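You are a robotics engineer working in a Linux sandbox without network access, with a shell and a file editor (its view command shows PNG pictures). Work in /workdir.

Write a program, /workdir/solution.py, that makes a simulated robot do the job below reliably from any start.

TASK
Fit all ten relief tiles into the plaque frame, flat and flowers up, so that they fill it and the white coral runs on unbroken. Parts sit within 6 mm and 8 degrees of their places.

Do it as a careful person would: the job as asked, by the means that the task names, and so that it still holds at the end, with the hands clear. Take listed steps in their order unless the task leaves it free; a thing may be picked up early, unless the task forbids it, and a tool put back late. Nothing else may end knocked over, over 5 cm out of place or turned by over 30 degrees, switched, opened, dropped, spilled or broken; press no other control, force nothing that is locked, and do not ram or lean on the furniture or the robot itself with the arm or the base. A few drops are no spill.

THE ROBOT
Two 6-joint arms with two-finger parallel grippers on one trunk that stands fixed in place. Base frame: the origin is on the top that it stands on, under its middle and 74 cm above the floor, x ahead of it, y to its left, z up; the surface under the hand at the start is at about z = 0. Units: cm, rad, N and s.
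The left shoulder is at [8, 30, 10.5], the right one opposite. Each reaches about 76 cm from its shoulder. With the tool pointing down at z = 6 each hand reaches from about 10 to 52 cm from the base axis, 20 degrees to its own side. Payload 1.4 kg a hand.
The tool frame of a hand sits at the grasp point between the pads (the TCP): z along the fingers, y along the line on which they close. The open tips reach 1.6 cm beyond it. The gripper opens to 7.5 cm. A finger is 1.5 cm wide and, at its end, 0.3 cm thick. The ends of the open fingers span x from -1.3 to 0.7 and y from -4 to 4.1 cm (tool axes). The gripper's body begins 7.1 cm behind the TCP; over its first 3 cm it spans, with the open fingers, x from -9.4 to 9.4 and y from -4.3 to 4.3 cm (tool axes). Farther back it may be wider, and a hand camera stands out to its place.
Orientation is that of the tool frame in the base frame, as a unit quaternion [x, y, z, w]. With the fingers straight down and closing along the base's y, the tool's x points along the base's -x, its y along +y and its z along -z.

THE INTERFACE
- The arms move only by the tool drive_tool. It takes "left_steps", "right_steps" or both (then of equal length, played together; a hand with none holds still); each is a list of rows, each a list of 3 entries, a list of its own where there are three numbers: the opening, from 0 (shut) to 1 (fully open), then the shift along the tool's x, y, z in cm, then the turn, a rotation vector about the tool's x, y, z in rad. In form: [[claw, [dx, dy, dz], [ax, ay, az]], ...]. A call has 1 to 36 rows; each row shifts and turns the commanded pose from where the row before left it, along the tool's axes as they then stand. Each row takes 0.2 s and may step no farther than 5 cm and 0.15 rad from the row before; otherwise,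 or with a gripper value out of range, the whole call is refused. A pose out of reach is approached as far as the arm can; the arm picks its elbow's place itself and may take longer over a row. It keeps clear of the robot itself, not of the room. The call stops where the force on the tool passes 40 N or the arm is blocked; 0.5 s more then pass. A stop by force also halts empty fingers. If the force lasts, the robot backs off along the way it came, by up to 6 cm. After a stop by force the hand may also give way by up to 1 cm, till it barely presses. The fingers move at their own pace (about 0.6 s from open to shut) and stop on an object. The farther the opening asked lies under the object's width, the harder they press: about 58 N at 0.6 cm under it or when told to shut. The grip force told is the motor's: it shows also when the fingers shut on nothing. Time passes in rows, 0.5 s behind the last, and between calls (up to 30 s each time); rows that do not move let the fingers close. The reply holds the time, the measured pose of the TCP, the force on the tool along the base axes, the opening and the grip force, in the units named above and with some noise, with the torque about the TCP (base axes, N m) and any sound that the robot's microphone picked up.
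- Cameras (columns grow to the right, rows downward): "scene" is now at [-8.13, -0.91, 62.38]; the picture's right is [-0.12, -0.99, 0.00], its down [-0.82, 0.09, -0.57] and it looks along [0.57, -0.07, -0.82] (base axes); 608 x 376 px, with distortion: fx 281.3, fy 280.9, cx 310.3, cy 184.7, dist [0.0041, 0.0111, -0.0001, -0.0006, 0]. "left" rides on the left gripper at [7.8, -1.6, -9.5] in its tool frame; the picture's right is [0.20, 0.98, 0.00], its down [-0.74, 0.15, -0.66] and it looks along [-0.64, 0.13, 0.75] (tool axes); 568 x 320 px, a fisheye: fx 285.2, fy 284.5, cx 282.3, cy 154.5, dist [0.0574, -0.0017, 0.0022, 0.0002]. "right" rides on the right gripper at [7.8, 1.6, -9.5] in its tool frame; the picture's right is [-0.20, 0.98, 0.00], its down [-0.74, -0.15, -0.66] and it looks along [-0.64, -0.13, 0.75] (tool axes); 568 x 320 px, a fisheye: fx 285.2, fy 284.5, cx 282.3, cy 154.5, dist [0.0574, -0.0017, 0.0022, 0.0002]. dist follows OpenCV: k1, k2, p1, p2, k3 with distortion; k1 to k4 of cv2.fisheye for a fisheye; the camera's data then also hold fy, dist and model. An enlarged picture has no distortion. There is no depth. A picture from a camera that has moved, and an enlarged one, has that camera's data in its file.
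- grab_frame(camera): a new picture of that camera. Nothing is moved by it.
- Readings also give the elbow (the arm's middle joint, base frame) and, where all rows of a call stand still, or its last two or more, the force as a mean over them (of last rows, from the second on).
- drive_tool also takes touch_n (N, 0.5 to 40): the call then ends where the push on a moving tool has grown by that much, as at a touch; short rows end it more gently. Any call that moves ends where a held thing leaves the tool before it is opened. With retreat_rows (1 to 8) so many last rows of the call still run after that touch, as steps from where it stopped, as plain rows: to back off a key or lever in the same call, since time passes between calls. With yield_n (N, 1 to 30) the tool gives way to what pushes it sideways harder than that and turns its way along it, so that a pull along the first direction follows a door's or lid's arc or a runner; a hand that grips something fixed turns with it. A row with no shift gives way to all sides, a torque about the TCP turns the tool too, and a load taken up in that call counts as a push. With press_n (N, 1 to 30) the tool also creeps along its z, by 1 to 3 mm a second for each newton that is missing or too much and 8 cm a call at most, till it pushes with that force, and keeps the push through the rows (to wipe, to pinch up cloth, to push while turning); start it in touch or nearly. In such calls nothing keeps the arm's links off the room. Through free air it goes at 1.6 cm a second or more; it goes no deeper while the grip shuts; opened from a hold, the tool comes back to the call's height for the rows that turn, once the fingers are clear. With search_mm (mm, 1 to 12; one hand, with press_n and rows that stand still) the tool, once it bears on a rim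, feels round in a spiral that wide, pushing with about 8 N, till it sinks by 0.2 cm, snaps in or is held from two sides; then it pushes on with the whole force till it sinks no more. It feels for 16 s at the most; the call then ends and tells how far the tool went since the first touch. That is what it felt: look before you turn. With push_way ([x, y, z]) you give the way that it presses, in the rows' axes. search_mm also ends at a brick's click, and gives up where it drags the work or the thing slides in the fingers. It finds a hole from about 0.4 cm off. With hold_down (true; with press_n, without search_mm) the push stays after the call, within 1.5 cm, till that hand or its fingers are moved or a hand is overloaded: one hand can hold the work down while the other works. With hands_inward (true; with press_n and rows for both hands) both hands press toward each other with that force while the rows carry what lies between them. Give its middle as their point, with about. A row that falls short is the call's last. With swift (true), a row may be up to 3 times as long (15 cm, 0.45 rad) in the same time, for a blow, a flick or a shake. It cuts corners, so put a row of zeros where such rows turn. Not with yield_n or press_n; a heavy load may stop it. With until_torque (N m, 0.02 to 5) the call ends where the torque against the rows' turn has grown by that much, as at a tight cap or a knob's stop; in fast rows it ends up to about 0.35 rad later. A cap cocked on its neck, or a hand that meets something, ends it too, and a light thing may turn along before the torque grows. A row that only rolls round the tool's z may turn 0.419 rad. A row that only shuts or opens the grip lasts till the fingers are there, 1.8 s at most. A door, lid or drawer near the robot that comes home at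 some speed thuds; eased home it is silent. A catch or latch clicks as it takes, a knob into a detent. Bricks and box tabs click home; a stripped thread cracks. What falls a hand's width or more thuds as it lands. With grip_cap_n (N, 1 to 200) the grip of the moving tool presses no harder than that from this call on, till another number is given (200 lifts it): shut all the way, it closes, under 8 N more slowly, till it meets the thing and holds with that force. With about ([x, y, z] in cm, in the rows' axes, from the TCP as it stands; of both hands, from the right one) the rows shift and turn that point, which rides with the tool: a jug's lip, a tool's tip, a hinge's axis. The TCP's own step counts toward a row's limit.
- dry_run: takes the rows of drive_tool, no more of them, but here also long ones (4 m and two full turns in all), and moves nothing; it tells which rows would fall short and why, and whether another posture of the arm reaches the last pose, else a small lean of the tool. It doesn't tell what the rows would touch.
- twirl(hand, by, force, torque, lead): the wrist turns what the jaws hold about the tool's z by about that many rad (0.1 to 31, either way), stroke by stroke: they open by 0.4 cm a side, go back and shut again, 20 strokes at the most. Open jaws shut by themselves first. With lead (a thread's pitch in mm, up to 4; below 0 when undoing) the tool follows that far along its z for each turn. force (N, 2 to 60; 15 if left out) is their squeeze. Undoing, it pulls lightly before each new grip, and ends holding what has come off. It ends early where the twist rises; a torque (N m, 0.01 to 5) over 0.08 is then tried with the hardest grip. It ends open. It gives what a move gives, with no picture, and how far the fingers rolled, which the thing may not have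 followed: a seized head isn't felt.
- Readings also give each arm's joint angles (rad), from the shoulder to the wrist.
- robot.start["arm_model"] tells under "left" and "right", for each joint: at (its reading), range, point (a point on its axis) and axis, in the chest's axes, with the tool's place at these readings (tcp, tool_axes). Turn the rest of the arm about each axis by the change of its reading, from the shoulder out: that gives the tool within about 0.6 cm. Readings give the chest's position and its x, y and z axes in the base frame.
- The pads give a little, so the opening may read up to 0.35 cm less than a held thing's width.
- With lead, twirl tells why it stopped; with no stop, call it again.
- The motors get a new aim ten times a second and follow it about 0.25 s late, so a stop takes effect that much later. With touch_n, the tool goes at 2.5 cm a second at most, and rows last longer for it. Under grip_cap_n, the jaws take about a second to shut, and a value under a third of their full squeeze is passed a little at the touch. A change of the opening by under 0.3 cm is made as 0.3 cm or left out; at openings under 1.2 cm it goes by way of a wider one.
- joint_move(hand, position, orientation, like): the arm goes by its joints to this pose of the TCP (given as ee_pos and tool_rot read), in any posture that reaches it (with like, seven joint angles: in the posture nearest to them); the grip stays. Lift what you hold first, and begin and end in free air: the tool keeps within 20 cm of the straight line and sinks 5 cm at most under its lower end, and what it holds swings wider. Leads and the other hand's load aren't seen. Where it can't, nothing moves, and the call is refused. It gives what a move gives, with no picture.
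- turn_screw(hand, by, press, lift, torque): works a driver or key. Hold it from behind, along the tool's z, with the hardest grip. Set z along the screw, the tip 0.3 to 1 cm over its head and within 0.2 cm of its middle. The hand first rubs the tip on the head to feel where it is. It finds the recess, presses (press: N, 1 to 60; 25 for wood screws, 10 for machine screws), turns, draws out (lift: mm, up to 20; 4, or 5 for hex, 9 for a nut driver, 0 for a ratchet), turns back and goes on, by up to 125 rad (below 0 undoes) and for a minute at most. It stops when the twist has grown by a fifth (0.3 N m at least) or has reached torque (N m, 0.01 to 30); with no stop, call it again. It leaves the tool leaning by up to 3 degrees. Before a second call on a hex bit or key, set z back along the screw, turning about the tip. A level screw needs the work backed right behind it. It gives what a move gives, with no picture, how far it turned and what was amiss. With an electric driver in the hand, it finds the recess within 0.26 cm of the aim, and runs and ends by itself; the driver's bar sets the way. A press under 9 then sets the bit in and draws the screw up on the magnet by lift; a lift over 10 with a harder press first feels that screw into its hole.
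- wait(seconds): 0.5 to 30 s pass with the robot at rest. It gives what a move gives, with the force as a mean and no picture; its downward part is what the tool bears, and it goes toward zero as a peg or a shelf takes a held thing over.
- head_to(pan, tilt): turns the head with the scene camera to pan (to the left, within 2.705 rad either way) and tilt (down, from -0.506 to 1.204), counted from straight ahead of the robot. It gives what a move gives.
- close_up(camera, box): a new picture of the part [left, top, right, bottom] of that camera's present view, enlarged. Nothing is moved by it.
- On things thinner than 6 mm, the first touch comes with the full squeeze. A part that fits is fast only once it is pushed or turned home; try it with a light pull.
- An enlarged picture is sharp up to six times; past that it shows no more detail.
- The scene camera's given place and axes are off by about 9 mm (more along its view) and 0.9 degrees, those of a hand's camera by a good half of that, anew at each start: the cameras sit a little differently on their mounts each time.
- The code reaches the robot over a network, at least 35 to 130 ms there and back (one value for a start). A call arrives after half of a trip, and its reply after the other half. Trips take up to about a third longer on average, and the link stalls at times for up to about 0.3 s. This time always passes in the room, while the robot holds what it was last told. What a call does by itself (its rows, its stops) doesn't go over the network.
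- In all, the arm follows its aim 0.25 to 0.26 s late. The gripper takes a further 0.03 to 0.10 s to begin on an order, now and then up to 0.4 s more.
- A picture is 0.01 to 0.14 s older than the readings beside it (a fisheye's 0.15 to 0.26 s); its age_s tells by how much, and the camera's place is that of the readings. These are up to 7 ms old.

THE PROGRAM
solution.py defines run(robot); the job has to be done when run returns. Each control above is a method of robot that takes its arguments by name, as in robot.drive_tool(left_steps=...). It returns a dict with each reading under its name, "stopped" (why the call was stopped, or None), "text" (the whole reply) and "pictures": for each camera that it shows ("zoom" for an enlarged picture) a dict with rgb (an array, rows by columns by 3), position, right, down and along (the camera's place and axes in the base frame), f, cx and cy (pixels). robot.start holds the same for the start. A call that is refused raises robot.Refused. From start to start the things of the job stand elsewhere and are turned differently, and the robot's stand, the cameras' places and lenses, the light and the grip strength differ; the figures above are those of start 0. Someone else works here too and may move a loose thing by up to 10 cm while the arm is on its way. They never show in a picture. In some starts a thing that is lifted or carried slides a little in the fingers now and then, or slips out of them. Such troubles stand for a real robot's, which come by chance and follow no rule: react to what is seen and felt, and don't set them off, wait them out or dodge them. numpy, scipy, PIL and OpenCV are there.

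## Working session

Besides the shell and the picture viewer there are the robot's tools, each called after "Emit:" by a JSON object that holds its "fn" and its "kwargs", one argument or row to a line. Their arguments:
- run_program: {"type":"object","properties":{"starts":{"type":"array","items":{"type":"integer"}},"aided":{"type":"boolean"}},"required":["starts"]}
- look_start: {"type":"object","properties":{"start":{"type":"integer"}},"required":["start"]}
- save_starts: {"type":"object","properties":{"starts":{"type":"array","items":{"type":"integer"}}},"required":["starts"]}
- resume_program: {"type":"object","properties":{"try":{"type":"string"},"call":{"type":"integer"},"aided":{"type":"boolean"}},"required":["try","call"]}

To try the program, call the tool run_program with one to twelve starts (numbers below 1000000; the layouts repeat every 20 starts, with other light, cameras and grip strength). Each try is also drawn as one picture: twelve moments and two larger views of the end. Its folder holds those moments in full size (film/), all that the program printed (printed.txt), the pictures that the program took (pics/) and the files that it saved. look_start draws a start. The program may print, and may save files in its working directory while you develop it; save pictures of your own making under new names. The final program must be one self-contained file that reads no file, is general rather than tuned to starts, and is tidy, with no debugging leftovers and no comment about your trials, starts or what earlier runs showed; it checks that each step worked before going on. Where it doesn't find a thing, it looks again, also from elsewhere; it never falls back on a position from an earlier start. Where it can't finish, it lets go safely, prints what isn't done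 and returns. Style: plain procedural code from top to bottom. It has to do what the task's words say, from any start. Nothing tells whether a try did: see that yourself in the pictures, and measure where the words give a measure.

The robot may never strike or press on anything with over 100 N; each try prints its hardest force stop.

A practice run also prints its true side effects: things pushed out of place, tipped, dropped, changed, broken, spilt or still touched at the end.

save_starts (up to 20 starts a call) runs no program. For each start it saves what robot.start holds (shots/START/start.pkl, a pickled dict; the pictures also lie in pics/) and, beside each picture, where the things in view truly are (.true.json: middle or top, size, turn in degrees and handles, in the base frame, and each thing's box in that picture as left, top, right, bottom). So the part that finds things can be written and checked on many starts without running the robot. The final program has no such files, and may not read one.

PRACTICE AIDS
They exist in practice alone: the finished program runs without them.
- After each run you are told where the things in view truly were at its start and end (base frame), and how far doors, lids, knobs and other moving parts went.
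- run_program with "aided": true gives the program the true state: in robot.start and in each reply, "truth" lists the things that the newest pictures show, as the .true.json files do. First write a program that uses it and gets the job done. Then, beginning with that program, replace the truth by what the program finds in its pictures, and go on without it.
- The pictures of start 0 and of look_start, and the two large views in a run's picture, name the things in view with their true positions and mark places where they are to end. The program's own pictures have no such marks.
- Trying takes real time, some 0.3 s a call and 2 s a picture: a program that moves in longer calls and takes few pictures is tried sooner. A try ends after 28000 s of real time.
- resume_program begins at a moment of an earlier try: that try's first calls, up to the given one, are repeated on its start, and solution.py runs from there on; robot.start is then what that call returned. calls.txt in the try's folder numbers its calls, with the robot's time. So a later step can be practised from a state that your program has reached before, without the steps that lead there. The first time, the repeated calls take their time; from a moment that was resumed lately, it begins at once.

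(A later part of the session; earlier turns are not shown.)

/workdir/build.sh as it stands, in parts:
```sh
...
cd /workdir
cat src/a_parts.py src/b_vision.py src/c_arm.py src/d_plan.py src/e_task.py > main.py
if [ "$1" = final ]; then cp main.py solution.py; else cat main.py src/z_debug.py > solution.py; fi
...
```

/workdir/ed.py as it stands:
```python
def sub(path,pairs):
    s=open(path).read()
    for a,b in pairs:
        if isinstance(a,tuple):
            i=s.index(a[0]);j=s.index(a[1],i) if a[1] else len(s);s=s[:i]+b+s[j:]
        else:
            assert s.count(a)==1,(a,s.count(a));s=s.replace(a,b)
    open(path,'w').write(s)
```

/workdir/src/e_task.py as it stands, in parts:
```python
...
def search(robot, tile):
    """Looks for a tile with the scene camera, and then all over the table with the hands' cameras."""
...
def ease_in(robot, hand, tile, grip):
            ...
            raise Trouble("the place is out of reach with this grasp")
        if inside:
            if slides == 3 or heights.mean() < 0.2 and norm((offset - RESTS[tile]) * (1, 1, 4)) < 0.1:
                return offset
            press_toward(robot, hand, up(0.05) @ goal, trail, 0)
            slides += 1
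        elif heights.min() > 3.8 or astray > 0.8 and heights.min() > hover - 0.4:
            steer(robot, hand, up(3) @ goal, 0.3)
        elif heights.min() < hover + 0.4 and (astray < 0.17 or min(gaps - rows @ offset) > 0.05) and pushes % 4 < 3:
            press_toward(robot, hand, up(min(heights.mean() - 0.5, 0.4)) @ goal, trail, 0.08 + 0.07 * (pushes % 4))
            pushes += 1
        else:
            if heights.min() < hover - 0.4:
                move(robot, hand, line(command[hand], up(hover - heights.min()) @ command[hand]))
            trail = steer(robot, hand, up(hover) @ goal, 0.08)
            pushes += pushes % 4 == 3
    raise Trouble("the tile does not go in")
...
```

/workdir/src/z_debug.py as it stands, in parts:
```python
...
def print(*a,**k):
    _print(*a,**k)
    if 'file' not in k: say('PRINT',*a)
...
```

```bash
cd /workdir && python3 - <<'E'
from ed import sub
sub('src/e_task.py',[("min(gaps - rows @ offset) > 0.05)","all(gaps - rows @ offset > 0.05))")])
E
./build.sh; cp -r src src_v5; rm -rf runs/00[2-9]_*/pics runs/01[0-5]_*/pics; cat > rep.py <<'E'
import sys,glob,re
for f in sorted(glob.glob(f'runs/{sys.argv[1]}_*/log.txt')):
    L=open(f).read().split('\n')
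    print(f[5:-8],'press',sum(' press ' in l for l in L),'aside',sum('SETDOWN' in l for l in L),'lookdown',sum('lookdown' in l for l in L),'cal',sum(' tips ' in l and 'in tips' not in l for l in L),'minplaque %.2f'%min(float(m[1]) for l in L if (m:=re.search(r'plaque p\d+ \w+ ([\d.]+)/',l))),'minheld %.2f'%min(float(m[1]) for l in L if (m:=re.search(r'held \d p\d+ share ([\d.]+)',l))))
    for i,l in enumerate(L):
        if 'PRINT' in l and 'All ten' not in l or 'STOP' in l and 'as much as' not in l and 'held thing' not in l or 'Traceback' in l: print('   ',i+1,l[:110])
E
python3 rep.py 018 | grep start
```

```text
018_start20 press 32 aside 3 lookdown 0 cal 8 minplaque 0.65 minheld 0.68
018_start21 press 34 aside 3 lookdown 0 cal 9 minplaque 0.60 minheld 0.75
018_start22 press 37 aside 1 lookdown 23 cal 8 minplaque 0.58 minheld 0.76
018_start23 press 38 aside 3 lookdown 0 cal 8 minplaque 0.63 minheld 0.74
018_start24 press 31 aside 2 lookdown 0 cal 8 minplaque 0.59 minheld 0.77
018_start25 press 32 aside 4 lookdown 0 cal 8 minplaque 0.60 minheld 0.76
018_start27 press 34 aside 3 lookdown 0 cal 8 minplaque 0.66 minheld 0.63
018_start28 press 38 aside 5 lookdown 0 cal 8 minplaque 0.58 minheld 0.73
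018_start29 press 35 aside 1 lookdown 0 cal 8 minplaque 0.59 minheld 0.74
018_start30 press 42 aside 3 lookdown 0 cal 8 minplaque 0.55 minheld 0.72
018_start34 press 33 aside 2 lookdown 0 cal 12 minplaque 0.57 minheld 0.66
018_start38 press 40 aside 4 lookdown 0 cal 8 minplaque 0.57 minheld 0.66
```

Emit:
{"fn": "run_program", "kwargs": {
  "starts": [42,26,31,32,33,54,35,36,37,39,40,45]
}}

```text
start 42: the program ran to its end; ended at 1025 s after 766 calls; force stops 0; side effects: none; picture: runs/020_start42/film.png
truly, at the start (base frame, cm): plaque frame middle [30.0, 16.0, 1.2], turned -90.0 degrees; relief tile middle [17.1, 57.2, 2.4], turned -104.0 degrees; relief tile middle [18.8, 39.1, 2.2], turned -114.0 degrees; relief tile middle [32.0, 45.0, 2.4], turned -65.0 degrees; relief tile middle [48.0, 58.4, 1.9], turned -144.0 degrees; relief tile middle [49.8, 30.0, 1.4], turned -98.0 degrees; relief tile middle [18.0, -5.7, 2.2], turned 40.0 degrees; relief tile middle [24.0, -30.8, 1.4], turned 97.0 degrees; relief tile middle [29.4, -16.0, 2.4], turned -133.0 degrees; relief tile middle [51.7, -1.9, 1.4], turned -38.0 degrees; relief tile middle [47.1, -23.6, 2.2], turned -86.0 degrees; tile board middle [31.0, 46.0, 0.5], turned -90.0 degrees; second tile board middle [31.0, -14.0, 0.5], turned -90.0 degrees
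truly, at the end (base frame, cm): plaque frame middle [30.0, 16.0, 1.2], turned -90.0 degrees; relief tile middle [25.2, 12.1, 2.6], turned -90.0 degrees; relief tile middle [34.6, 25.2, 2.4], turned -91.0 degrees; relief tile middle [28.7, 16.6, 2.6], turned -90.0 degrees; relief tile middle [25.9, 6.4, 2.4], turned -90.0 degrees; relief tile middle [33.5, 20.6, 2.6], turned -90.0 degrees; relief tile middle [24.5, 19.9, 2.4], turned -90.0 degrees; relief tile middle [34.2, 6.3, 2.6], turned -90.0 degrees; relief tile middle [26.4, 24.5, 2.6], turned -89.0 degrees; relief tile middle [35.6, 15.4, 2.6], turned -90.0 degrees; relief tile middle [33.5, 11.2, 2.4], turned -90.0 degrees
Tile 1: stopped in row 9 (left hand): the held thing left the tool; the commanded pose is now the measured one.
Tile 8: stopped in row 8 (right hand): the held thing left the tool; the commanded pose is now the measured one.
Tile 3: the arm does not reach that far.
Tile 3: the arm does not reach that far.
Tile 3: the arm does not reach that far.
Tile 3: the arm does not reach that far.
Tile 3: the arm does not reach that far.
Tile 3: the arm does not reach that far.
Tile 3: the arm does not reach that far.
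Tile 3: the arm does not reach that far.
Tile 3: the arm does not reach that far.
Tile 3: the tile lies otherwise than it seemed.
All ten tiles lie flat in their places.

start 26: the program ran to its end; ended at 724 s after 599 calls; force stops 0; side effects: none; picture: runs/020_start26/film.png
truly, at the start (base frame, cm): plaque frame middle [35.0, 16.0, 1.2], turned -90.0 degrees; relief tile middle [26.6, 54.2, 2.4], turned 82.0 degrees; relief tile middle [26.0, 41.2, 2.2], turned -111.0 degrees; relief tile middle [38.8, 47.8, 2.4], turned -62.0 degrees; relief tile middle [55.4, 51.5, 1.9], turned 37.0 degrees; relief tile middle [56.9, 24.1, 1.4], turned -90.0 degrees; relief tile middle [21.3, -7.2, 2.2], turned 40.0 degrees; relief tile middle [19.9, -24.0, 2.4], turned -69.0 degrees; relief tile middle [32.9, -17.3, 2.4], turned -132.0 degrees; relief tile middle [55.2, -9.0, 1.4], turned -154.0 degrees; relief tile middle [32.6, -30.8, 1.8], turned -7.0 degrees; second tile board middle [34.4, -15.3, 0.5], turned -89.0 degrees; tile board middle [37.8, 48.8, 0.5], turned -87.0 degrees
truly, at the end (base frame, cm): plaque frame middle [35.0, 16.0, 1.2], turned -90.0 degrees; relief tile middle [30.2, 12.0, 2.6], turned -90.0 degrees; relief tile middle [39.6, 25.2, 2.4], turned -90.0 degrees; relief tile middle [33.7, 16.7, 2.6], turned -90.0 degrees; relief tile middle [31.0, 6.5, 2.4], turned -90.0 degrees; relief tile middle [38.6, 20.6, 2.6], turned -88.0 degrees; relief tile middle [29.6, 19.9, 2.4], turned -90.0 degrees; relief tile middle [39.2, 6.2, 2.6], turned -90.0 degrees; relief tile middle [31.3, 24.5, 2.6], turned -90.0 degrees; relief tile middle [40.6, 15.3, 2.6], turned -90.0 degrees; relief tile middle [38.6, 11.2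, 2.4], turned -90.0 degrees
Tile 1: stopped in row 11 (left hand): the held thing left the tool; the commanded pose is now the measured one.
All ten tiles lie flat in their places.

start 31: the program ran to its end; ended at 796 s after 567 calls; force stops 0; side effects: none; picture: runs/020_start31/film.png
truly, at the start (base frame, cm): plaque frame middle [35.0, 11.0, 1.2], turned -90.0 degrees; relief tile middle [26.9, 51.9, 2.4], turned -7.0 degrees; relief tile middle [23.8, 34.1, 2.2], turned -114.0 degrees; relief tile middle [37.0, 40.0, 2.4], turned -65.0 degrees; relief tile middle [38.3, 56.6, 1.7], turned 6.0 degrees; relief tile middle [55.0, 32.2, 2.0], turned -88.0 degrees; relief tile middle [22.4, -11.0, 2.2], turned 38.0 degrees; relief tile middle [17.2, -27.3, 1.9], turned -25.0 degrees; relief tile middle [33.5, -21.6, 2.4], turned -135.0 degrees; relief tile middle [54.7, -15.3, 1.8], turned -6.0 degrees; relief tile middle [33.3, -35.7, 1.7], turned 51.0 degrees; second tile board middle [35.1, -19.7, 0.5], turned -92.0 degrees; tile board middle [36.0, 41.0, 0.5], turned -90.0 degrees
truly, at the end (base frame, cm): plaque frame middle [35.0, 11.0, 1.2], turned -90.0 degrees; relief tile middle [30.2, 6.9, 2.6], turned -89.0 degrees; relief tile middle [39.5, 20.1, 2.4], turned -90.0 degrees; relief tile middle [33.6, 11.6, 2.6], turned -90.0 degrees; relief tile middle [31.1, 1.7, 2.4], turned -90.0 degrees; relief tile middle [38.4, 15.6, 2.6], turned -90.0 degrees; relief tile middle [29.5, 14.8, 2.4], turned -90.0 degrees; relief tile middle [39.2, 1.5, 2.6], turned -89.0 degrees; relief tile middle [31.3, 19.5, 2.6], turned -90.0 degrees; relief tile middle [40.6, 10.5, 2.6], turned -90.0 degrees; relief tile middle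 [38.7, 6.2, 2.4], turned -90.0 degrees
Tile 6: the arm does not reach that far.
Tile 6: the tile lies otherwise than it seemed.
All ten tiles lie flat in their places.

start 32: the program ran to its end; ended at 788 s after 630 calls; force stops 0; side effects: none; picture: runs/020_start32/film.png
truly, at the start (base frame, cm): plaque frame middle [35.0, 11.0, 1.2], turned -90.0 degrees; relief tile middle [17.2, 49.6, 1.9], turned 90.0 degrees; relief tile middle [23.8, 34.1, 2.2], turned -114.0 degrees; relief tile middle [37.0, 40.0, 2.4], turned -65.0 degrees; relief tile middle [56.5, 36.9, 1.2], turned 64.0 degrees; relief tile middle [54.8, 23.5, 1.4], turned -128.0 degrees; relief tile middle [23.0, -10.7, 2.2], turned 40.0 degrees; relief tile middle [30.8, -35.2, 1.7], turned 59.0 degrees; relief tile middle [34.4, -21.0, 2.4], turned -133.0 degrees; relief tile middle [56.8, -18.5, 1.7], turned 139.0 degrees; relief tile middle [52.1, -32.6, 2.0], turned -155.0 degrees; second tile board middle [36.0, -19.0, 0.5], turned -90.0 degrees; tile board middle [36.0, 41.0, 0.5], turned -90.0 degrees
truly, at the end (base frame, cm): plaque frame middle [35.0, 11.0, 1.2], turned -90.0 degrees; relief tile middle [30.2, 6.9, 2.6], turned -90.0 degrees; relief tile middle [39.3, 20.2, 2.4], turned -90.0 degrees; relief tile middle [33.6, 11.6, 2.6], turned -90.0 degrees; relief tile middle [31.0, 1.6, 2.4], turned -90.0 degrees; relief tile middle [38.5, 15.7, 2.6], turned -90.0 degrees; relief tile middle [29.6, 14.9, 2.4], turned -90.0 degrees; relief tile middle [39.2, 1.2, 2.6], turned -90.0 degrees; relief tile middle [31.3, 19.6, 2.6], turned -90.0 degrees; relief tile middle [40.6, 10.2, 2.6], turned -90.0 degrees; relief tile middle [38.7, 6.1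, 2.4], turned -90.0 degrees
All ten tiles lie flat in their places.

start 33: the program ran to its end; ended at 729 s after 580 calls; force stops 0; side effects: none; picture: runs/020_start33/film.png
truly, at the start (base frame, cm): plaque frame middle [35.0, 6.0, 1.2], turned -90.0 degrees; relief tile middle [24.9, 47.2, 2.4], turned 30.0 degrees; relief tile middle [23.3, 32.3, 2.2], turned -118.0 degrees; relief tile middle [36.8, 37.4, 2.4], turned -68.0 degrees; relief tile middle [47.6, 53.8, 1.7], turned 7.0 degrees; relief tile middle [55.6, 29.8, 1.4], turned 179.0 degrees; relief tile middle [23.0, -17.0, 2.2], turned 39.0 degrees; relief tile middle [18.6, -32.3, 2.1], turned -73.0 degrees; relief tile middle [34.4, -27.3, 2.4], turned -133.0 degrees; relief tile middle [55.9, 10.2, 1.4], turned 113.0 degrees; relief tile middle [54.2, -36.2, 1.9], turned -89.0 degrees; second tile board middle [36.0, -25.3, 0.5], turned -90.0 degrees; tile board middle [35.9, 38.5, 0.5], turned -93.0 degrees
truly, at the end (base frame, cm): plaque frame middle [35.0, 6.0, 1.2], turned -90.0 degrees; relief tile middle [30.2, 1.9, 2.6], turned -90.0 degrees; relief tile middle [39.5, 15.2, 2.4], turned -90.0 degrees; relief tile middle [33.6, 6.6, 2.6], turned -90.0 degrees; relief tile middle [30.9, -3.6, 2.4], turned -90.0 degrees; relief tile middle [38.5, 10.6, 2.6], turned -90.0 degrees; relief tile middle [29.5, 9.7, 2.4], turned -90.0 degrees; relief tile middle [39.2, -3.7, 2.6], turned -90.0 degrees; relief tile middle [31.3, 14.5, 2.6], turned -90.0 degrees; relief tile middle [40.6, 5.3, 2.6], turned -90.0 degrees; relief tile middle [38.6, 1.2, 2.4], turned -90.0 degrees
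All ten tiles lie flat in their places.

start 54: the program ran to its end; ended at 742 s after 557 calls; force stops 0; side effects: none; picture: runs/020_start54/film.png
truly, at the start (base frame, cm): plaque frame middle [35.0, 6.0, 1.2], turned -90.0 degrees; relief tile middle [19.2, 45.8, 2.0], turned 59.0 degrees; relief tile middle [25.8, 29.8, 2.2], turned -111.0 degrees; relief tile middle [38.6, 36.5, 2.4], turned -62.0 degrees; relief tile middle [40.9, 50.6, 2.0], turned -132.0 degrees; relief tile middle [54.0, 12.5, 1.4], turned 54.0 degrees; relief tile middle [24.1, -27.7, 2.2], turned 77.0 degrees; relief tile middle [20.3, -39.1, 2.1], turned 103.0 degrees; relief tile middle [36.2, -26.6, 2.4], turned -131.0 degrees; relief tile middle [55.0, -25.8, 2.1], turned 160.0 degrees; relief tile middle [31.9, -40.8, 1.2], turned 92.0 degrees; second tile board middle [37.8, -24.6, 0.5], turned -88.0 degrees; tile board middle [37.6, 37.4, 0.5], turned -86.0 degrees
truly, at the end (base frame, cm): plaque frame middle [35.0, 6.0, 1.2], turned -90.0 degrees; relief tile middle [30.2, 1.9, 2.6], turned -89.0 degrees; relief tile middle [39.5, 15.1, 2.4], turned -90.0 degrees; relief tile middle [33.7, 6.6, 2.6], turned -90.0 degrees; relief tile middle [30.9, -3.5, 2.4], turned -90.0 degrees; relief tile middle [38.5, 10.6, 2.6], turned -90.0 degrees; relief tile middle [29.5, 9.8, 2.4], turned -90.0 degrees; relief tile middle [39.2, -3.5, 2.6], turned -90.0 degrees; relief tile middle [31.3, 14.5, 2.6], turned -90.0 degrees; relief tile middle [40.6, 5.4, 2.6], turned -90.0 degrees; relief tile middle [38.7, 1.2, 2.4], turned -90.0 degrees
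All ten tiles lie flat in their places.

start 35: the program ran to its end; ended at 1146 s after 813 calls; force stops 0; side effects: none; picture: runs/020_start35/film.png
truly, at the start (base frame, cm): plaque frame middle [35.0, 6.0, 1.2], turned -90.0 degrees; relief tile middle [16.9, 45.8, 2.0], turned 158.0 degrees; relief tile middle [23.6, 31.0, 2.2], turned -112.0 degrees; relief tile middle [36.5, 37.4, 2.4], turned -63.0 degrees; relief tile middle [34.7, 53.4, 1.8], turned 4.0 degrees; relief tile middle [56.3, 37.2, 1.4], turned -33.0 degrees; relief tile middle [23.0, -15.7, 2.2], turned 40.0 degrees; relief tile middle [17.0, -36.2, 2.0], turned 52.0 degrees; relief tile middle [34.4, -26.0, 2.4], turned -133.0 degrees; relief tile middle [55.4, 0.1, 1.4], turned 47.0 degrees; relief tile middle [53.7, -39.2, 1.6], turned -165.0 degrees; second tile board middle [36.0, -24.0, 0.5], turned -90.0 degrees; tile board middle [35.5, 38.4, 0.5], turned -88.0 degrees
truly, at the end (base frame, cm): plaque frame middle [35.0, 6.0, 1.2], turned -90.0 degrees; relief tile middle [30.2, 2.1, 2.6], turned -90.0 degrees; relief tile middle [39.5, 15.2, 2.4], turned -90.0 degrees; relief tile middle [33.7, 6.6, 2.6], turned -90.0 degrees; relief tile middle [30.9, -3.4, 2.4], turned -90.0 degrees; relief tile middle [38.5, 10.7, 2.6], turned -90.0 degrees; relief tile middle [29.5, 9.9, 2.4], turned -90.0 degrees; relief tile middle [39.2, -3.8, 2.6], turned -90.0 degrees; relief tile middle [31.3, 14.5, 2.6], turned -90.0 degrees; relief tile middle [40.6, 5.5, 2.6], turned -90.0 degrees; relief tile middle [38.7, 1.2, 2.4], turned -89.0 degrees
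Tile 8: the arm does not reach that far.
Tile 8: the held tile cannot be made out.
Tile 8: the arm does not reach that far.
Tile 8: the arm does not reach that far.
All ten tiles lie flat in their places.

start 36: the program ran to its end; ended at 1030 s after 837 calls; force stops 0; side effects: none; picture: runs/020_start36/film.png
truly, at the start (base frame, cm): plaque frame middle [35.0, -4.0, 1.2], turned -90.0 degrees; relief tile middle [25.5, 33.8, 2.4], turned 83.0 degrees; relief tile middle [25.3, 20.7, 2.2], turned -110.0 degrees; relief tile middle [37.9, 27.7, 2.4], turned -60.0 degrees; relief tile middle [47.4, 44.6, 1.8], turned 121.0 degrees; relief tile middle [53.2, -4.2, 1.4], turned -3.0 degrees; relief tile middle [22.1, -26.7, 2.2], turned 40.0 degrees; relief tile middle [21.5, -44.2, 2.4], turned 76.0 degrees; relief tile middle [33.6, -36.9, 2.4], turned -132.0 degrees; relief tile middle [52.6, -26.7, 2.0], turned 93.0 degrees; relief tile middle [49.4, -47.3, 2.1], turned -71.0 degrees; tile board middle [36.9, 28.7, 0.5], turned -85.0 degrees; second tile board middle [35.2, -34.9, 0.5], turned -90.0 degrees
truly, at the end (base frame, cm): plaque frame middle [35.0, -4.0, 1.2], turned -90.0 degrees; relief tile middle [30.3, -8.2, 2.6], turned -90.0 degrees; relief tile middle [39.5, 5.1, 2.4], turned -90.0 degrees; relief tile middle [33.8, -3.4, 2.6], turned -90.0 degrees; relief tile middle [31.1, -13.5, 2.4], turned -90.0 degrees; relief tile middle [38.5, 0.6, 2.6], turned -90.0 degrees; relief tile middle [29.5, -0.2, 2.4], turned -90.0 degrees; relief tile middle [39.2, -13.8, 2.6], turned -90.0 degrees; relief tile middle [31.3, 4.4, 2.6], turned -90.0 degrees; relief tile middle [40.6, -4.7, 2.6], turned -90.0 degrees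; relief tile middle [38.7, -8.9, 2.4], turned -90.0 degrees
Tile 5: the tile does not lie flat in its place.
Tile 9: the tile does not go in.
Tile 9: stopped in row 11 (right hand): the held thing left the tool; the commanded pose is now the measured one.
Tile 6: stopped in row 11 (right hand): the held thing left the tool; the commanded pose is now the measured one.
All ten tiles lie flat in their places.

start 37: the program ran to its end; ended at 727 s after 537 calls; force stops 0; side effects: none; picture: runs/020_start37/film.png
truly, at the start (base frame, cm): plaque frame middle [35.0, -4.0, 1.2], turned -90.0 degrees; relief tile middle [20.8, 36.6, 2.4], turned 105.0 degrees; relief tile middle [24.2, 21.1, 2.2], turned -116.0 degrees; relief tile middle [37.6, 26.6, 2.4], turned -67.0 degrees; relief tile middle [43.4, 43.1, 1.2], turned 101.0 degrees; relief tile middle [54.3, 12.7, 1.4], turned -34.0 degrees; relief tile middle [23.0, -25.7, 2.2], turned 40.0 degrees; relief tile middle [34.9, -50.6, 1.4], turned 175.0 degrees; relief tile middle [34.4, -36.0, 2.4], turned -133.0 degrees; relief tile middle [55.6, -2.7, 1.4], turned 50.0 degrees; relief tile middle [54.9, -20.9, 1.8], turned -23.0 degrees; tile board middle [36.6, 27.7, 0.5], turned -91.0 degrees; second tile board middle [36.0, -34.0, 0.5], turned -90.0 degrees
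truly, at the end (base frame, cm): plaque frame middle [35.0, -4.0, 1.2], turned -90.0 degrees; relief tile middle [30.3, -7.9, 2.6], turned -89.0 degrees; relief tile middle [39.5, 5.2, 2.4], turned -90.0 degrees; relief tile middle [33.7, -3.3, 2.6], turned -89.0 degrees; relief tile middle [31.0, -13.5, 2.4], turned -90.0 degrees; relief tile middle [38.6, 0.7, 2.6], turned -90.0 degrees; relief tile middle [29.6, -0.1, 2.4], turned -90.0 degrees; relief tile middle [39.2, -13.6, 2.6], turned -90.0 degrees; relief tile middle [31.3, 4.6, 2.6], turned -90.0 degrees; relief tile middle [40.6, -4.7, 2.6], turned -89.0 degrees; relief tile middle [38.6, -8.7, 2.4], turned -90.0 degrees
All ten tiles lie flat in their places.

start 39: the program ran to its end; ended at 3746 s after 3225 calls; force stops 4, the hardest at 52 N; side effects: none; picture: runs/020_start39/film.png
truly, at the start (base frame, cm): plaque frame middle [35.0, 6.0, 1.2], turned -90.0 degrees; relief tile middle [22.4, 46.2, 2.4], turned 46.0 degrees; relief tile middle [23.1, 30.6, 2.2], turned -114.0 degrees; relief tile middle [36.2, 36.6, 2.4], turned -64.0 degrees; relief tile middle [45.4, 50.8, 2.0], turned 25.0 degrees; relief tile middle [52.9, 30.1, 2.2], turned -74.0 degrees; relief tile middle [23.0, -15.7, 2.2], turned 40.0 degrees; relief tile middle [35.0, -41.0, 1.4], turned 74.0 degrees; relief tile middle [34.4, -26.0, 2.4], turned -133.0 degrees; relief tile middle [55.6, -17.7, 1.4], turned -45.0 degrees; relief tile middle [51.1, -39.8, 1.6], turned 147.0 degrees; second tile board middle [36.0, -24.0, 0.5], turned -90.0 degrees; tile board middle [35.2, 37.6, 0.5], turned -89.0 degrees
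truly, at the end (base frame, cm): plaque frame middle [35.0, 5.9, 1.2], turned -90.0 degrees; relief tile middle [30.4, 1.5, 2.6], turned -90.0 degrees; relief tile middle [39.6, 15.1, 2.4], turned -90.0 degrees; relief tile middle [33.9, 6.2, 2.6], turned -88.0 degrees; relief tile middle [31.0, -3.8, 2.4], turned -90.0 degrees; relief tile middle [38.6, 10.6, 2.6], turned -89.0 degrees; relief tile middle [29.6, 9.5, 2.4], turned -90.0 degrees; relief tile middle [39.3, -4.0, 2.6], turned -90.0 degrees; relief tile middle [31.6, 14.4, 2.6], turned -89.0 degrees; relief tile middle [40.7, 5.2, 2.6], turned -90.0 degrees; relief tile middle [38.7, 0.6, 2.4], turned -89.0 degrees
Tile 5: the tile does not lie flat in its place.
Tile 5: the tile does not go in.
Tile 5: stopped in row 2 (left hand): the force on the tool passed its limit at 46 N (the readings are from after the stop); the commanded pose is now the measured one.
Tile 5: the tile does not go in.
Tile 5: the tile does not lie flat in its place.
Tile 5: the tile does not go in.
Tile 3: the arm fell short.
Tile 3: the arm fell short.
Tile 5: the arm fell short.
Tile 5: the tile does not go in.
Tile 5: the tile does not lie flat in its place.
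Tile 5: the arm fell short.
Tile 5: the tile does not lie flat in its place.
Tile 5: the tile does not go in.
Tile 5: the arm fell short.
Tile 5: the arm fell short.
Tile 5: stopped in row 2 (left hand): the force on the tool passed its limit at 41 N (the readings are from after the stop); the commanded pose is now the measured one.
Tile 5: the tile does not go in.
Tile 5: the arm fell short.
Tile 5: the tile does not lie flat in its place.
Tile 5: the arm fell short.
Tile 5: the tile does not lie flat in its place.
Tile 5: the arm fell short.
Tile 5: the arm fell short.
Tile 5: the tile does not lie flat in its place.
Tile 5: the arm fell short.
Tile 5: the tile does not go in.
Tile 5: the arm fell short.
Tile 5: the arm fell short.
Tile 5: the tile does not lie flat in its place.
Tile 5: the tile does not go in.
Tile 5: the tile does not go in.
Tile 5: stopped in row 2 (left hand): the force on the tool passed its limit at 40 N (the readings are from after the stop); the commanded pose is now the measured one.
Not done: tiles [5] are not in their places.

start 40: the program ran to its end; ended at 704 s after 589 calls; force stops 0; side effects: none; picture: runs/020_start40/film.png
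truly, at the start (base frame, cm): plaque frame middle [35.0, -4.0, 1.2], turned -90.0 degrees; relief tile middle [20.4, 34.6, 2.4], turned -155.0 degrees; relief tile middle [23.8, 19.1, 2.2], turned -114.0 degrees; relief tile middle [37.0, 25.0, 2.4], turned -65.0 degrees; relief tile middle [39.1, 40.7, 1.8], turned 157.0 degrees; relief tile middle [57.0, -2.4, 1.4], turned 126.0 degrees; relief tile middle [17.3, -42.7, 1.2], turned -74.0 degrees; relief tile middle [31.6, -50.5, 1.4], turned 102.0 degrees; relief tile middle [34.4, -36.0, 2.4], turned -133.0 degrees; relief tile middle [55.3, -27.4, 1.8], turned 117.0 degrees; relief tile middle [57.1, -43.5, 1.2], turned -119.0 degrees; tile board middle [36.0, 26.0, 0.5], turned -90.0 degrees; second tile board middle [36.0, -34.0, 0.5], turned -90.0 degrees
truly, at the end (base frame, cm): plaque frame middle [35.0, -4.0, 1.2], turned -90.0 degrees; relief tile middle [30.2, -8.0, 2.6], turned -90.0 degrees; relief tile middle [39.6, 5.2, 2.4], turned -90.0 degrees; relief tile middle [33.6, -3.4, 2.6], turned -90.0 degrees; relief tile middle [30.9, -13.6, 2.4], turned -90.0 degrees; relief tile middle [38.5, 0.8, 2.6], turned -90.0 degrees; relief tile middle [29.5, -0.2, 2.4], turned -90.0 degrees; relief tile middle [39.2, -13.6, 2.6], turned -90.0 degrees; relief tile middle [31.3, 4.6, 2.6], turned -90.0 degrees; relief tile middle [40.6, -4.7, 2.6], turned -89.0 degrees; relief tile middle [38.6, -8.8, 2.4], turned -90.0 degrees
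All ten tiles lie flat in their places.

start 45: the program ran to its end; ended at 802 s after 621 calls; force stops 0; side effects: none; picture: runs/020_start45/film.png
truly, at the start (base frame, cm): plaque frame middle [35.0, 16.0, 1.2], turned -90.0 degrees; relief tile middle [23.7, 56.4, 2.4], turned -66.0 degrees; relief tile middle [25.2, 40.6, 2.2], turned -117.0 degrees; relief tile middle [38.7, 45.8, 2.4], turned -68.0 degrees; relief tile middle [57.5, 53.1, 1.7], turned 150.0 degrees; relief tile middle [54.7, 29.8, 1.4], turned 163.0 degrees; relief tile middle [23.0, -6.3, 2.2], turned 40.0 degrees; relief tile middle [21.5, -24.3, 2.4], turned -109.0 degrees; relief tile middle [34.6, -16.4, 2.4], turned -132.0 degrees; relief tile middle [56.2, -7.8, 1.4], turned -57.0 degrees; relief tile middle [49.6, -30.8, 1.2], turned -133.0 degrees; second tile board middle [36.1, -14.4, 0.5], turned -89.0 degrees; tile board middle [37.8, 46.9, 0.5], turned -93.0 degrees
truly, at the end (base frame, cm): plaque frame middle [35.0, 16.0, 1.2], turned -90.0 degrees; relief tile middle [30.2, 11.8, 2.6], turned -90.0 degrees; relief tile middle [39.4, 25.1, 2.4], turned -90.0 degrees; relief tile middle [33.6, 16.6, 2.6], turned -89.0 degrees; relief tile middle [31.0, 6.5, 2.4], turned -89.0 degrees; relief tile middle [38.6, 20.5, 2.6], turned -90.0 degrees; relief tile middle [29.5, 19.8, 2.4], turned -90.0 degrees; relief tile middle [39.1, 6.2, 2.6], turned -90.0 degrees; relief tile middle [31.3, 24.5, 2.6], turned -90.0 degrees; relief tile middle [40.6, 15.1, 2.6], turned -89.0 degrees; relief tile middle [38.5, 11.1, 2.4], turned -89.0 degrees
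Tile 7: the tile lies otherwise than it seemed.
Tile 9: stopped in row 11 (right hand): the held thing left the tool; the commanded pose is now the measured one.
All ten tiles lie flat in their places.
```

```bash
cd /workdir && python3 rep.py 020 | head -120 && wc -l src/*.py
```

```text
020_start26 press 31 aside 3 lookdown 0 cal 10 minplaque 0.64 minheld 0.79
    51  138.8 c61 PRINT Tile 1: stopped in row 11 (left hand): the held thing left the tool; the commanded pose is no
020_start31 press 33 aside 3 lookdown 0 cal 12 minplaque 0.53 minheld 0.69
    419  604.3 c434 PRINT Tile 6: the arm does not reach that far.
    428  635.9 c444 PRINT Tile 6: the tile lies otherwise than it seemed.
020_start32 press 38 aside 3 lookdown 0 cal 10 minplaque 0.61 minheld 0.66
020_start33 press 40 aside 3 lookdown 0 cal 10 minplaque 0.61 minheld 0.74
020_start35 press 49 aside 4 lookdown 0 cal 10 minplaque 0.51 minheld 0.48
    263  418.5 c290 PRINT Tile 8: the arm does not reach that far.
    281  476.7 c322 PRINT Tile 8: the held tile cannot be made out.
    291  507.3 c335 PRINT Tile 8: the arm does not reach that far.
    303  544.8 c356 PRINT Tile 8: the arm does not reach that far.
020_start36 press 65 aside 5 lookdown 0 cal 10 minplaque 0.50 minheld 0.49
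    192  252.8 c192 PRINT Tile 5: the tile does not lie flat in its place.
    589  719.5 c613 PRINT Tile 9: the tile does not go in.
    603  764.9 c630 PRINT Tile 9: stopped in row 11 (right hand): the held thing left the tool; the commanded pose is 
    669  841.3 c697 PRINT Tile 6: stopped in row 11 (right hand): the held thing left the tool; the commanded pose is 
020_start37 press 35 aside 2 lookdown 0 cal 10 minplaque 0.52 minheld 0.60
020_start39 press 359 aside 20 lookdown 3 cal 10 minplaque 0.58 minheld 0.51
    202  314.7 c215 PRINT Tile 5: the tile does not lie flat in its place.
    344  473.9 c351 PRINT Tile 5: the tile does not go in.
    361  503.2 c367   STOP left stopped in row 2 (left hand): the force on the tool passed its limit at 46 N (the read
    362  503.2 c367 PRINT Tile 5: stopped in row 2 (left hand): the force on the tool passed its limit at 46 N (the re
    507  650.6 c506 PRINT Tile 5: the tile does not go in.
    556  680.1 c545 PRINT Tile 5: the tile does not lie flat in its place.
    698  830.6 c686 PRINT Tile 5: the tile does not go in.
    1107 1315.9 c1100   STOP left the arm fell short [-0.24  0.2  -1.45  0.02 -0.08  0.02] [-0.73  1.05  0.65  1.72 -0.
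    1111 1330.7 c1107 PRINT Tile 3: the arm fell short.
    1170 1395.2 c1171   STOP left the arm fell short [-0.44 -0.61  1.06 -0.11 -0.02  0.01] [-0.84  1.02  0.73  1.66 -0.
    1171 1402.8 c1173   STOP left the arm fell short [-0.1   0.31  2.19  0.07  0.03 -0.01] [ 0.66  0.7   1.02  1.41 -0.
    1175 1411.2 c1178 PRINT Tile 3: the arm fell short.
    1303 1522.4 c1278   STOP left the arm fell short [-0.52 -1.    1.44 -0.07  0.03  0.01] [-0.76  0.46  1.68  1.13  0.
    1307 1532.5 c1285 PRINT Tile 5: the arm fell short.
    1451 1679.2 c1426 PRINT Tile 5: the tile does not go in.
    1502 1729.9 c1468 PRINT Tile 5: the tile does not lie flat in its place.
    1519 1756.9 c1483   STOP left the arm fell short [ 1.41  0.64  0.47  0.05 -0.08 -0.01] [-0.64  0.26  1.92  0.91 -0.
    1520 1756.9 c1483 PRINT Tile 5: the arm fell short.
    1539 1772.8 c1503   STOP left stopped in row 1 (left hand): the force on the tool passed its limit at 52 N (the rea
    1574 1798.3 c1536 PRINT Tile 5: the tile does not lie flat in its place.
    1716 1945.3 c1670 PRINT Tile 5: the tile does not go in.
    1844 2086.8 c1794   STOP left the arm fell short [ 0.4  -0.45  0.83 -0.03  0.02 -0.1 ] [-0.77 -0.24  2.48  0.51  0.
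    1848 2098.2 c1801 PRINT Tile 5: the arm fell short.
    1863 2126.9 c1812   STOP left the arm fell short [ 0.51  1.44  0.31  0.06 -0.01  0.06] [-0.93  0.18  1.97  0.86  0.
    1864 2126.9 c1812 PRINT Tile 5: the arm fell short.
    1984 2280.4 c1891   STOP left stopped in row 2 (left hand): the force on the tool passed its limit at 41 N (the rea
    1985 2280.4 c1891 PRINT Tile 5: stopped in row 2 (left hand): the force on the tool passed its limit at 41 N (the r
    2127 2405.7 c2024 PRINT Tile 5: the tile does not go in.
    2235 2515.7 c2127   STOP left the arm fell short [-1.13  1.22 -0.32  0.05  0.06 -0.02] [-0.76  0.2   1.89  0.91  0.
    2239 2527.4 c2134 PRINT Tile 5: the arm fell short.
    2290 2578.6 c2178 PRINT Tile 5: the tile does not lie flat in its place.
    2332 2635.2 c2221   STOP left the arm fell short [ 0.33 -1.59  0.94 -0.07 -0.02  0.02] [-0.77  0.39  1.72  1.21  0.
    2336 2645.7 c2228 PRINT Tile 5: the arm fell short.
    2388 2680.8 c2273 PRINT Tile 5: the tile does not lie flat in its place.
    2508 2824.5 c2397   STOP left the arm fell short [ 1.67  0.41  0.78 -0.01 -0.06 -0.03] [-0.76 -0.18  2.39  0.63  0.
    2512 2836.3 c2404 PRINT Tile 5: the arm fell short.
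    2647 2949.7 c2525   STOP left the arm fell short [-1.31  1.09  0.59  0.04  0.06 -0.  ] [-0.75  0.24  1.88  0.91  0.
    2651 2961.5 c2532 PRINT Tile 5: the arm fell short.
    2707 3023.2 c2575 PRINT Tile 5: the tile does not lie flat in its place.
    2709 3032.8 c2577   STOP left the arm fell short [ 4.8   1.97 -2.56 -0.02 -0.04 -0.17] [ 2.3   0.55  1.15  1.25 -0.
    2746 3076.6 c2617   STOP right the arm fell short [ 1.18  0.7   1.48  0.05 -0.08 -0.  ] [ 1.07  0.54  1.49  0.77 -0
    2747 3078.4 c2618   STOP right the arm fell short [-0.97 -0.76 -1.59 -0.05  0.07  0.  ] [ 1.08  0.48  1.31  0.93 -0
    2750 3085.8 c2624   STOP right the arm fell short [-0.14  0.01 -2.34  0.   -0.   -0.  ] [ 1.02  1.08  0.24  1.74  0
    2752 3085.8 c2624 PRINT Tile 5: the arm fell short.
    2922 3253.0 c2765 PRINT Tile 5: the tile does not go in.
    2939 3269.6 c2785   STOP left the arm fell short [ 1.    1.19  0.44  0.05 -0.07 -0.02] [-0.61  0.42  1.72  1.1  -0.
    2940 3269.6 c2785 PRINT Tile 5: the arm fell short.
    2950 3277.4 c2790   STOP left the arm fell short [-0.82 -1.01 -0.48 -0.06  0.07  0.02] [-0.78  0.3   1.67  1.18 -0.
    2951 3277.4 c2790 PRINT Tile 5: the arm fell short.
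    3002 3311.3 c2834 PRINT Tile 5: the tile does not lie flat in its place.
    3144 3440.8 c2967 PRINT Tile 5: the tile does not go in.
    3286 3577.3 c3108 PRINT Tile 5: the tile does not go in.
    3303 3605.7 c3123   STOP left stopped in row 2 (left hand): the force on the tool passed its limit at 40 N (the rea
    3304 3605.7 c3123 PRINT Tile 5: stopped in row 2 (left hand): the force on the tool passed its limit at 40 N (the r
    3434 3745.6 c3225 PRINT Not done: tiles [5] are not in their places.
020_start40 press 33 aside 3 lookdown 0 cal 10 minplaque 0.59 minheld 0.59
020_start42 press 40 aside 2 lookdown 0 cal 10 minplaque 0.57 minheld 0.58
    48  159.5 c83 PRINT Tile 1: stopped in row 9 (left hand): the held thing left the tool; the commanded pose is now
    253  370.0 c281 PRINT Tile 8: stopped in row 8 (right hand): the held thing left the tool; the commanded pose is n
    555  733.0 c603 PRINT Tile 3: the arm does not reach that far.
    561  750.8 c611 PRINT Tile 3: the arm does not reach that far.
    570  770.3 c621 PRINT Tile 3: the arm does not reach that far.
    576  788.1 c629 PRINT Tile 3: the arm does not reach that far.
    585  807.4 c639 PRINT Tile 3: the arm does not reach that far.
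    591  825.2 c647 PRINT Tile 3: the arm does not reach that far.
    597  841.8 c654 PRINT Tile 3: the arm does not reach that far.
    606  861.0 c664 PRINT Tile 3: the arm does not reach that far.
    612  879.1 c672 PRINT Tile 3: the arm does not reach that far.
    618  895.7 c679 PRINT Tile 3: the tile lies otherwise than it seemed.
020_start45 press 33 aside 4 lookdown 0 cal 10 minplaque 0.58 minheld 0.72
    81  169.4 c90 PRINT Tile 7: the tile lies otherwise than it seemed.
    404  550.3 c425 PRINT Tile 9: stopped in row 11 (right hand): the held thing left the tool; the commanded pose is 
020_start54 press 38 aside 2 lookdown 0 cal 10 minplaque 0.58 minheld 0.67
  201 src/a_parts.py
  476 src/b_vision.py
  201 src/c_arm.py
   64 src/d_plan.py
  390 src/e_task.py
   77 src/z_debug.py
 1409 total
```

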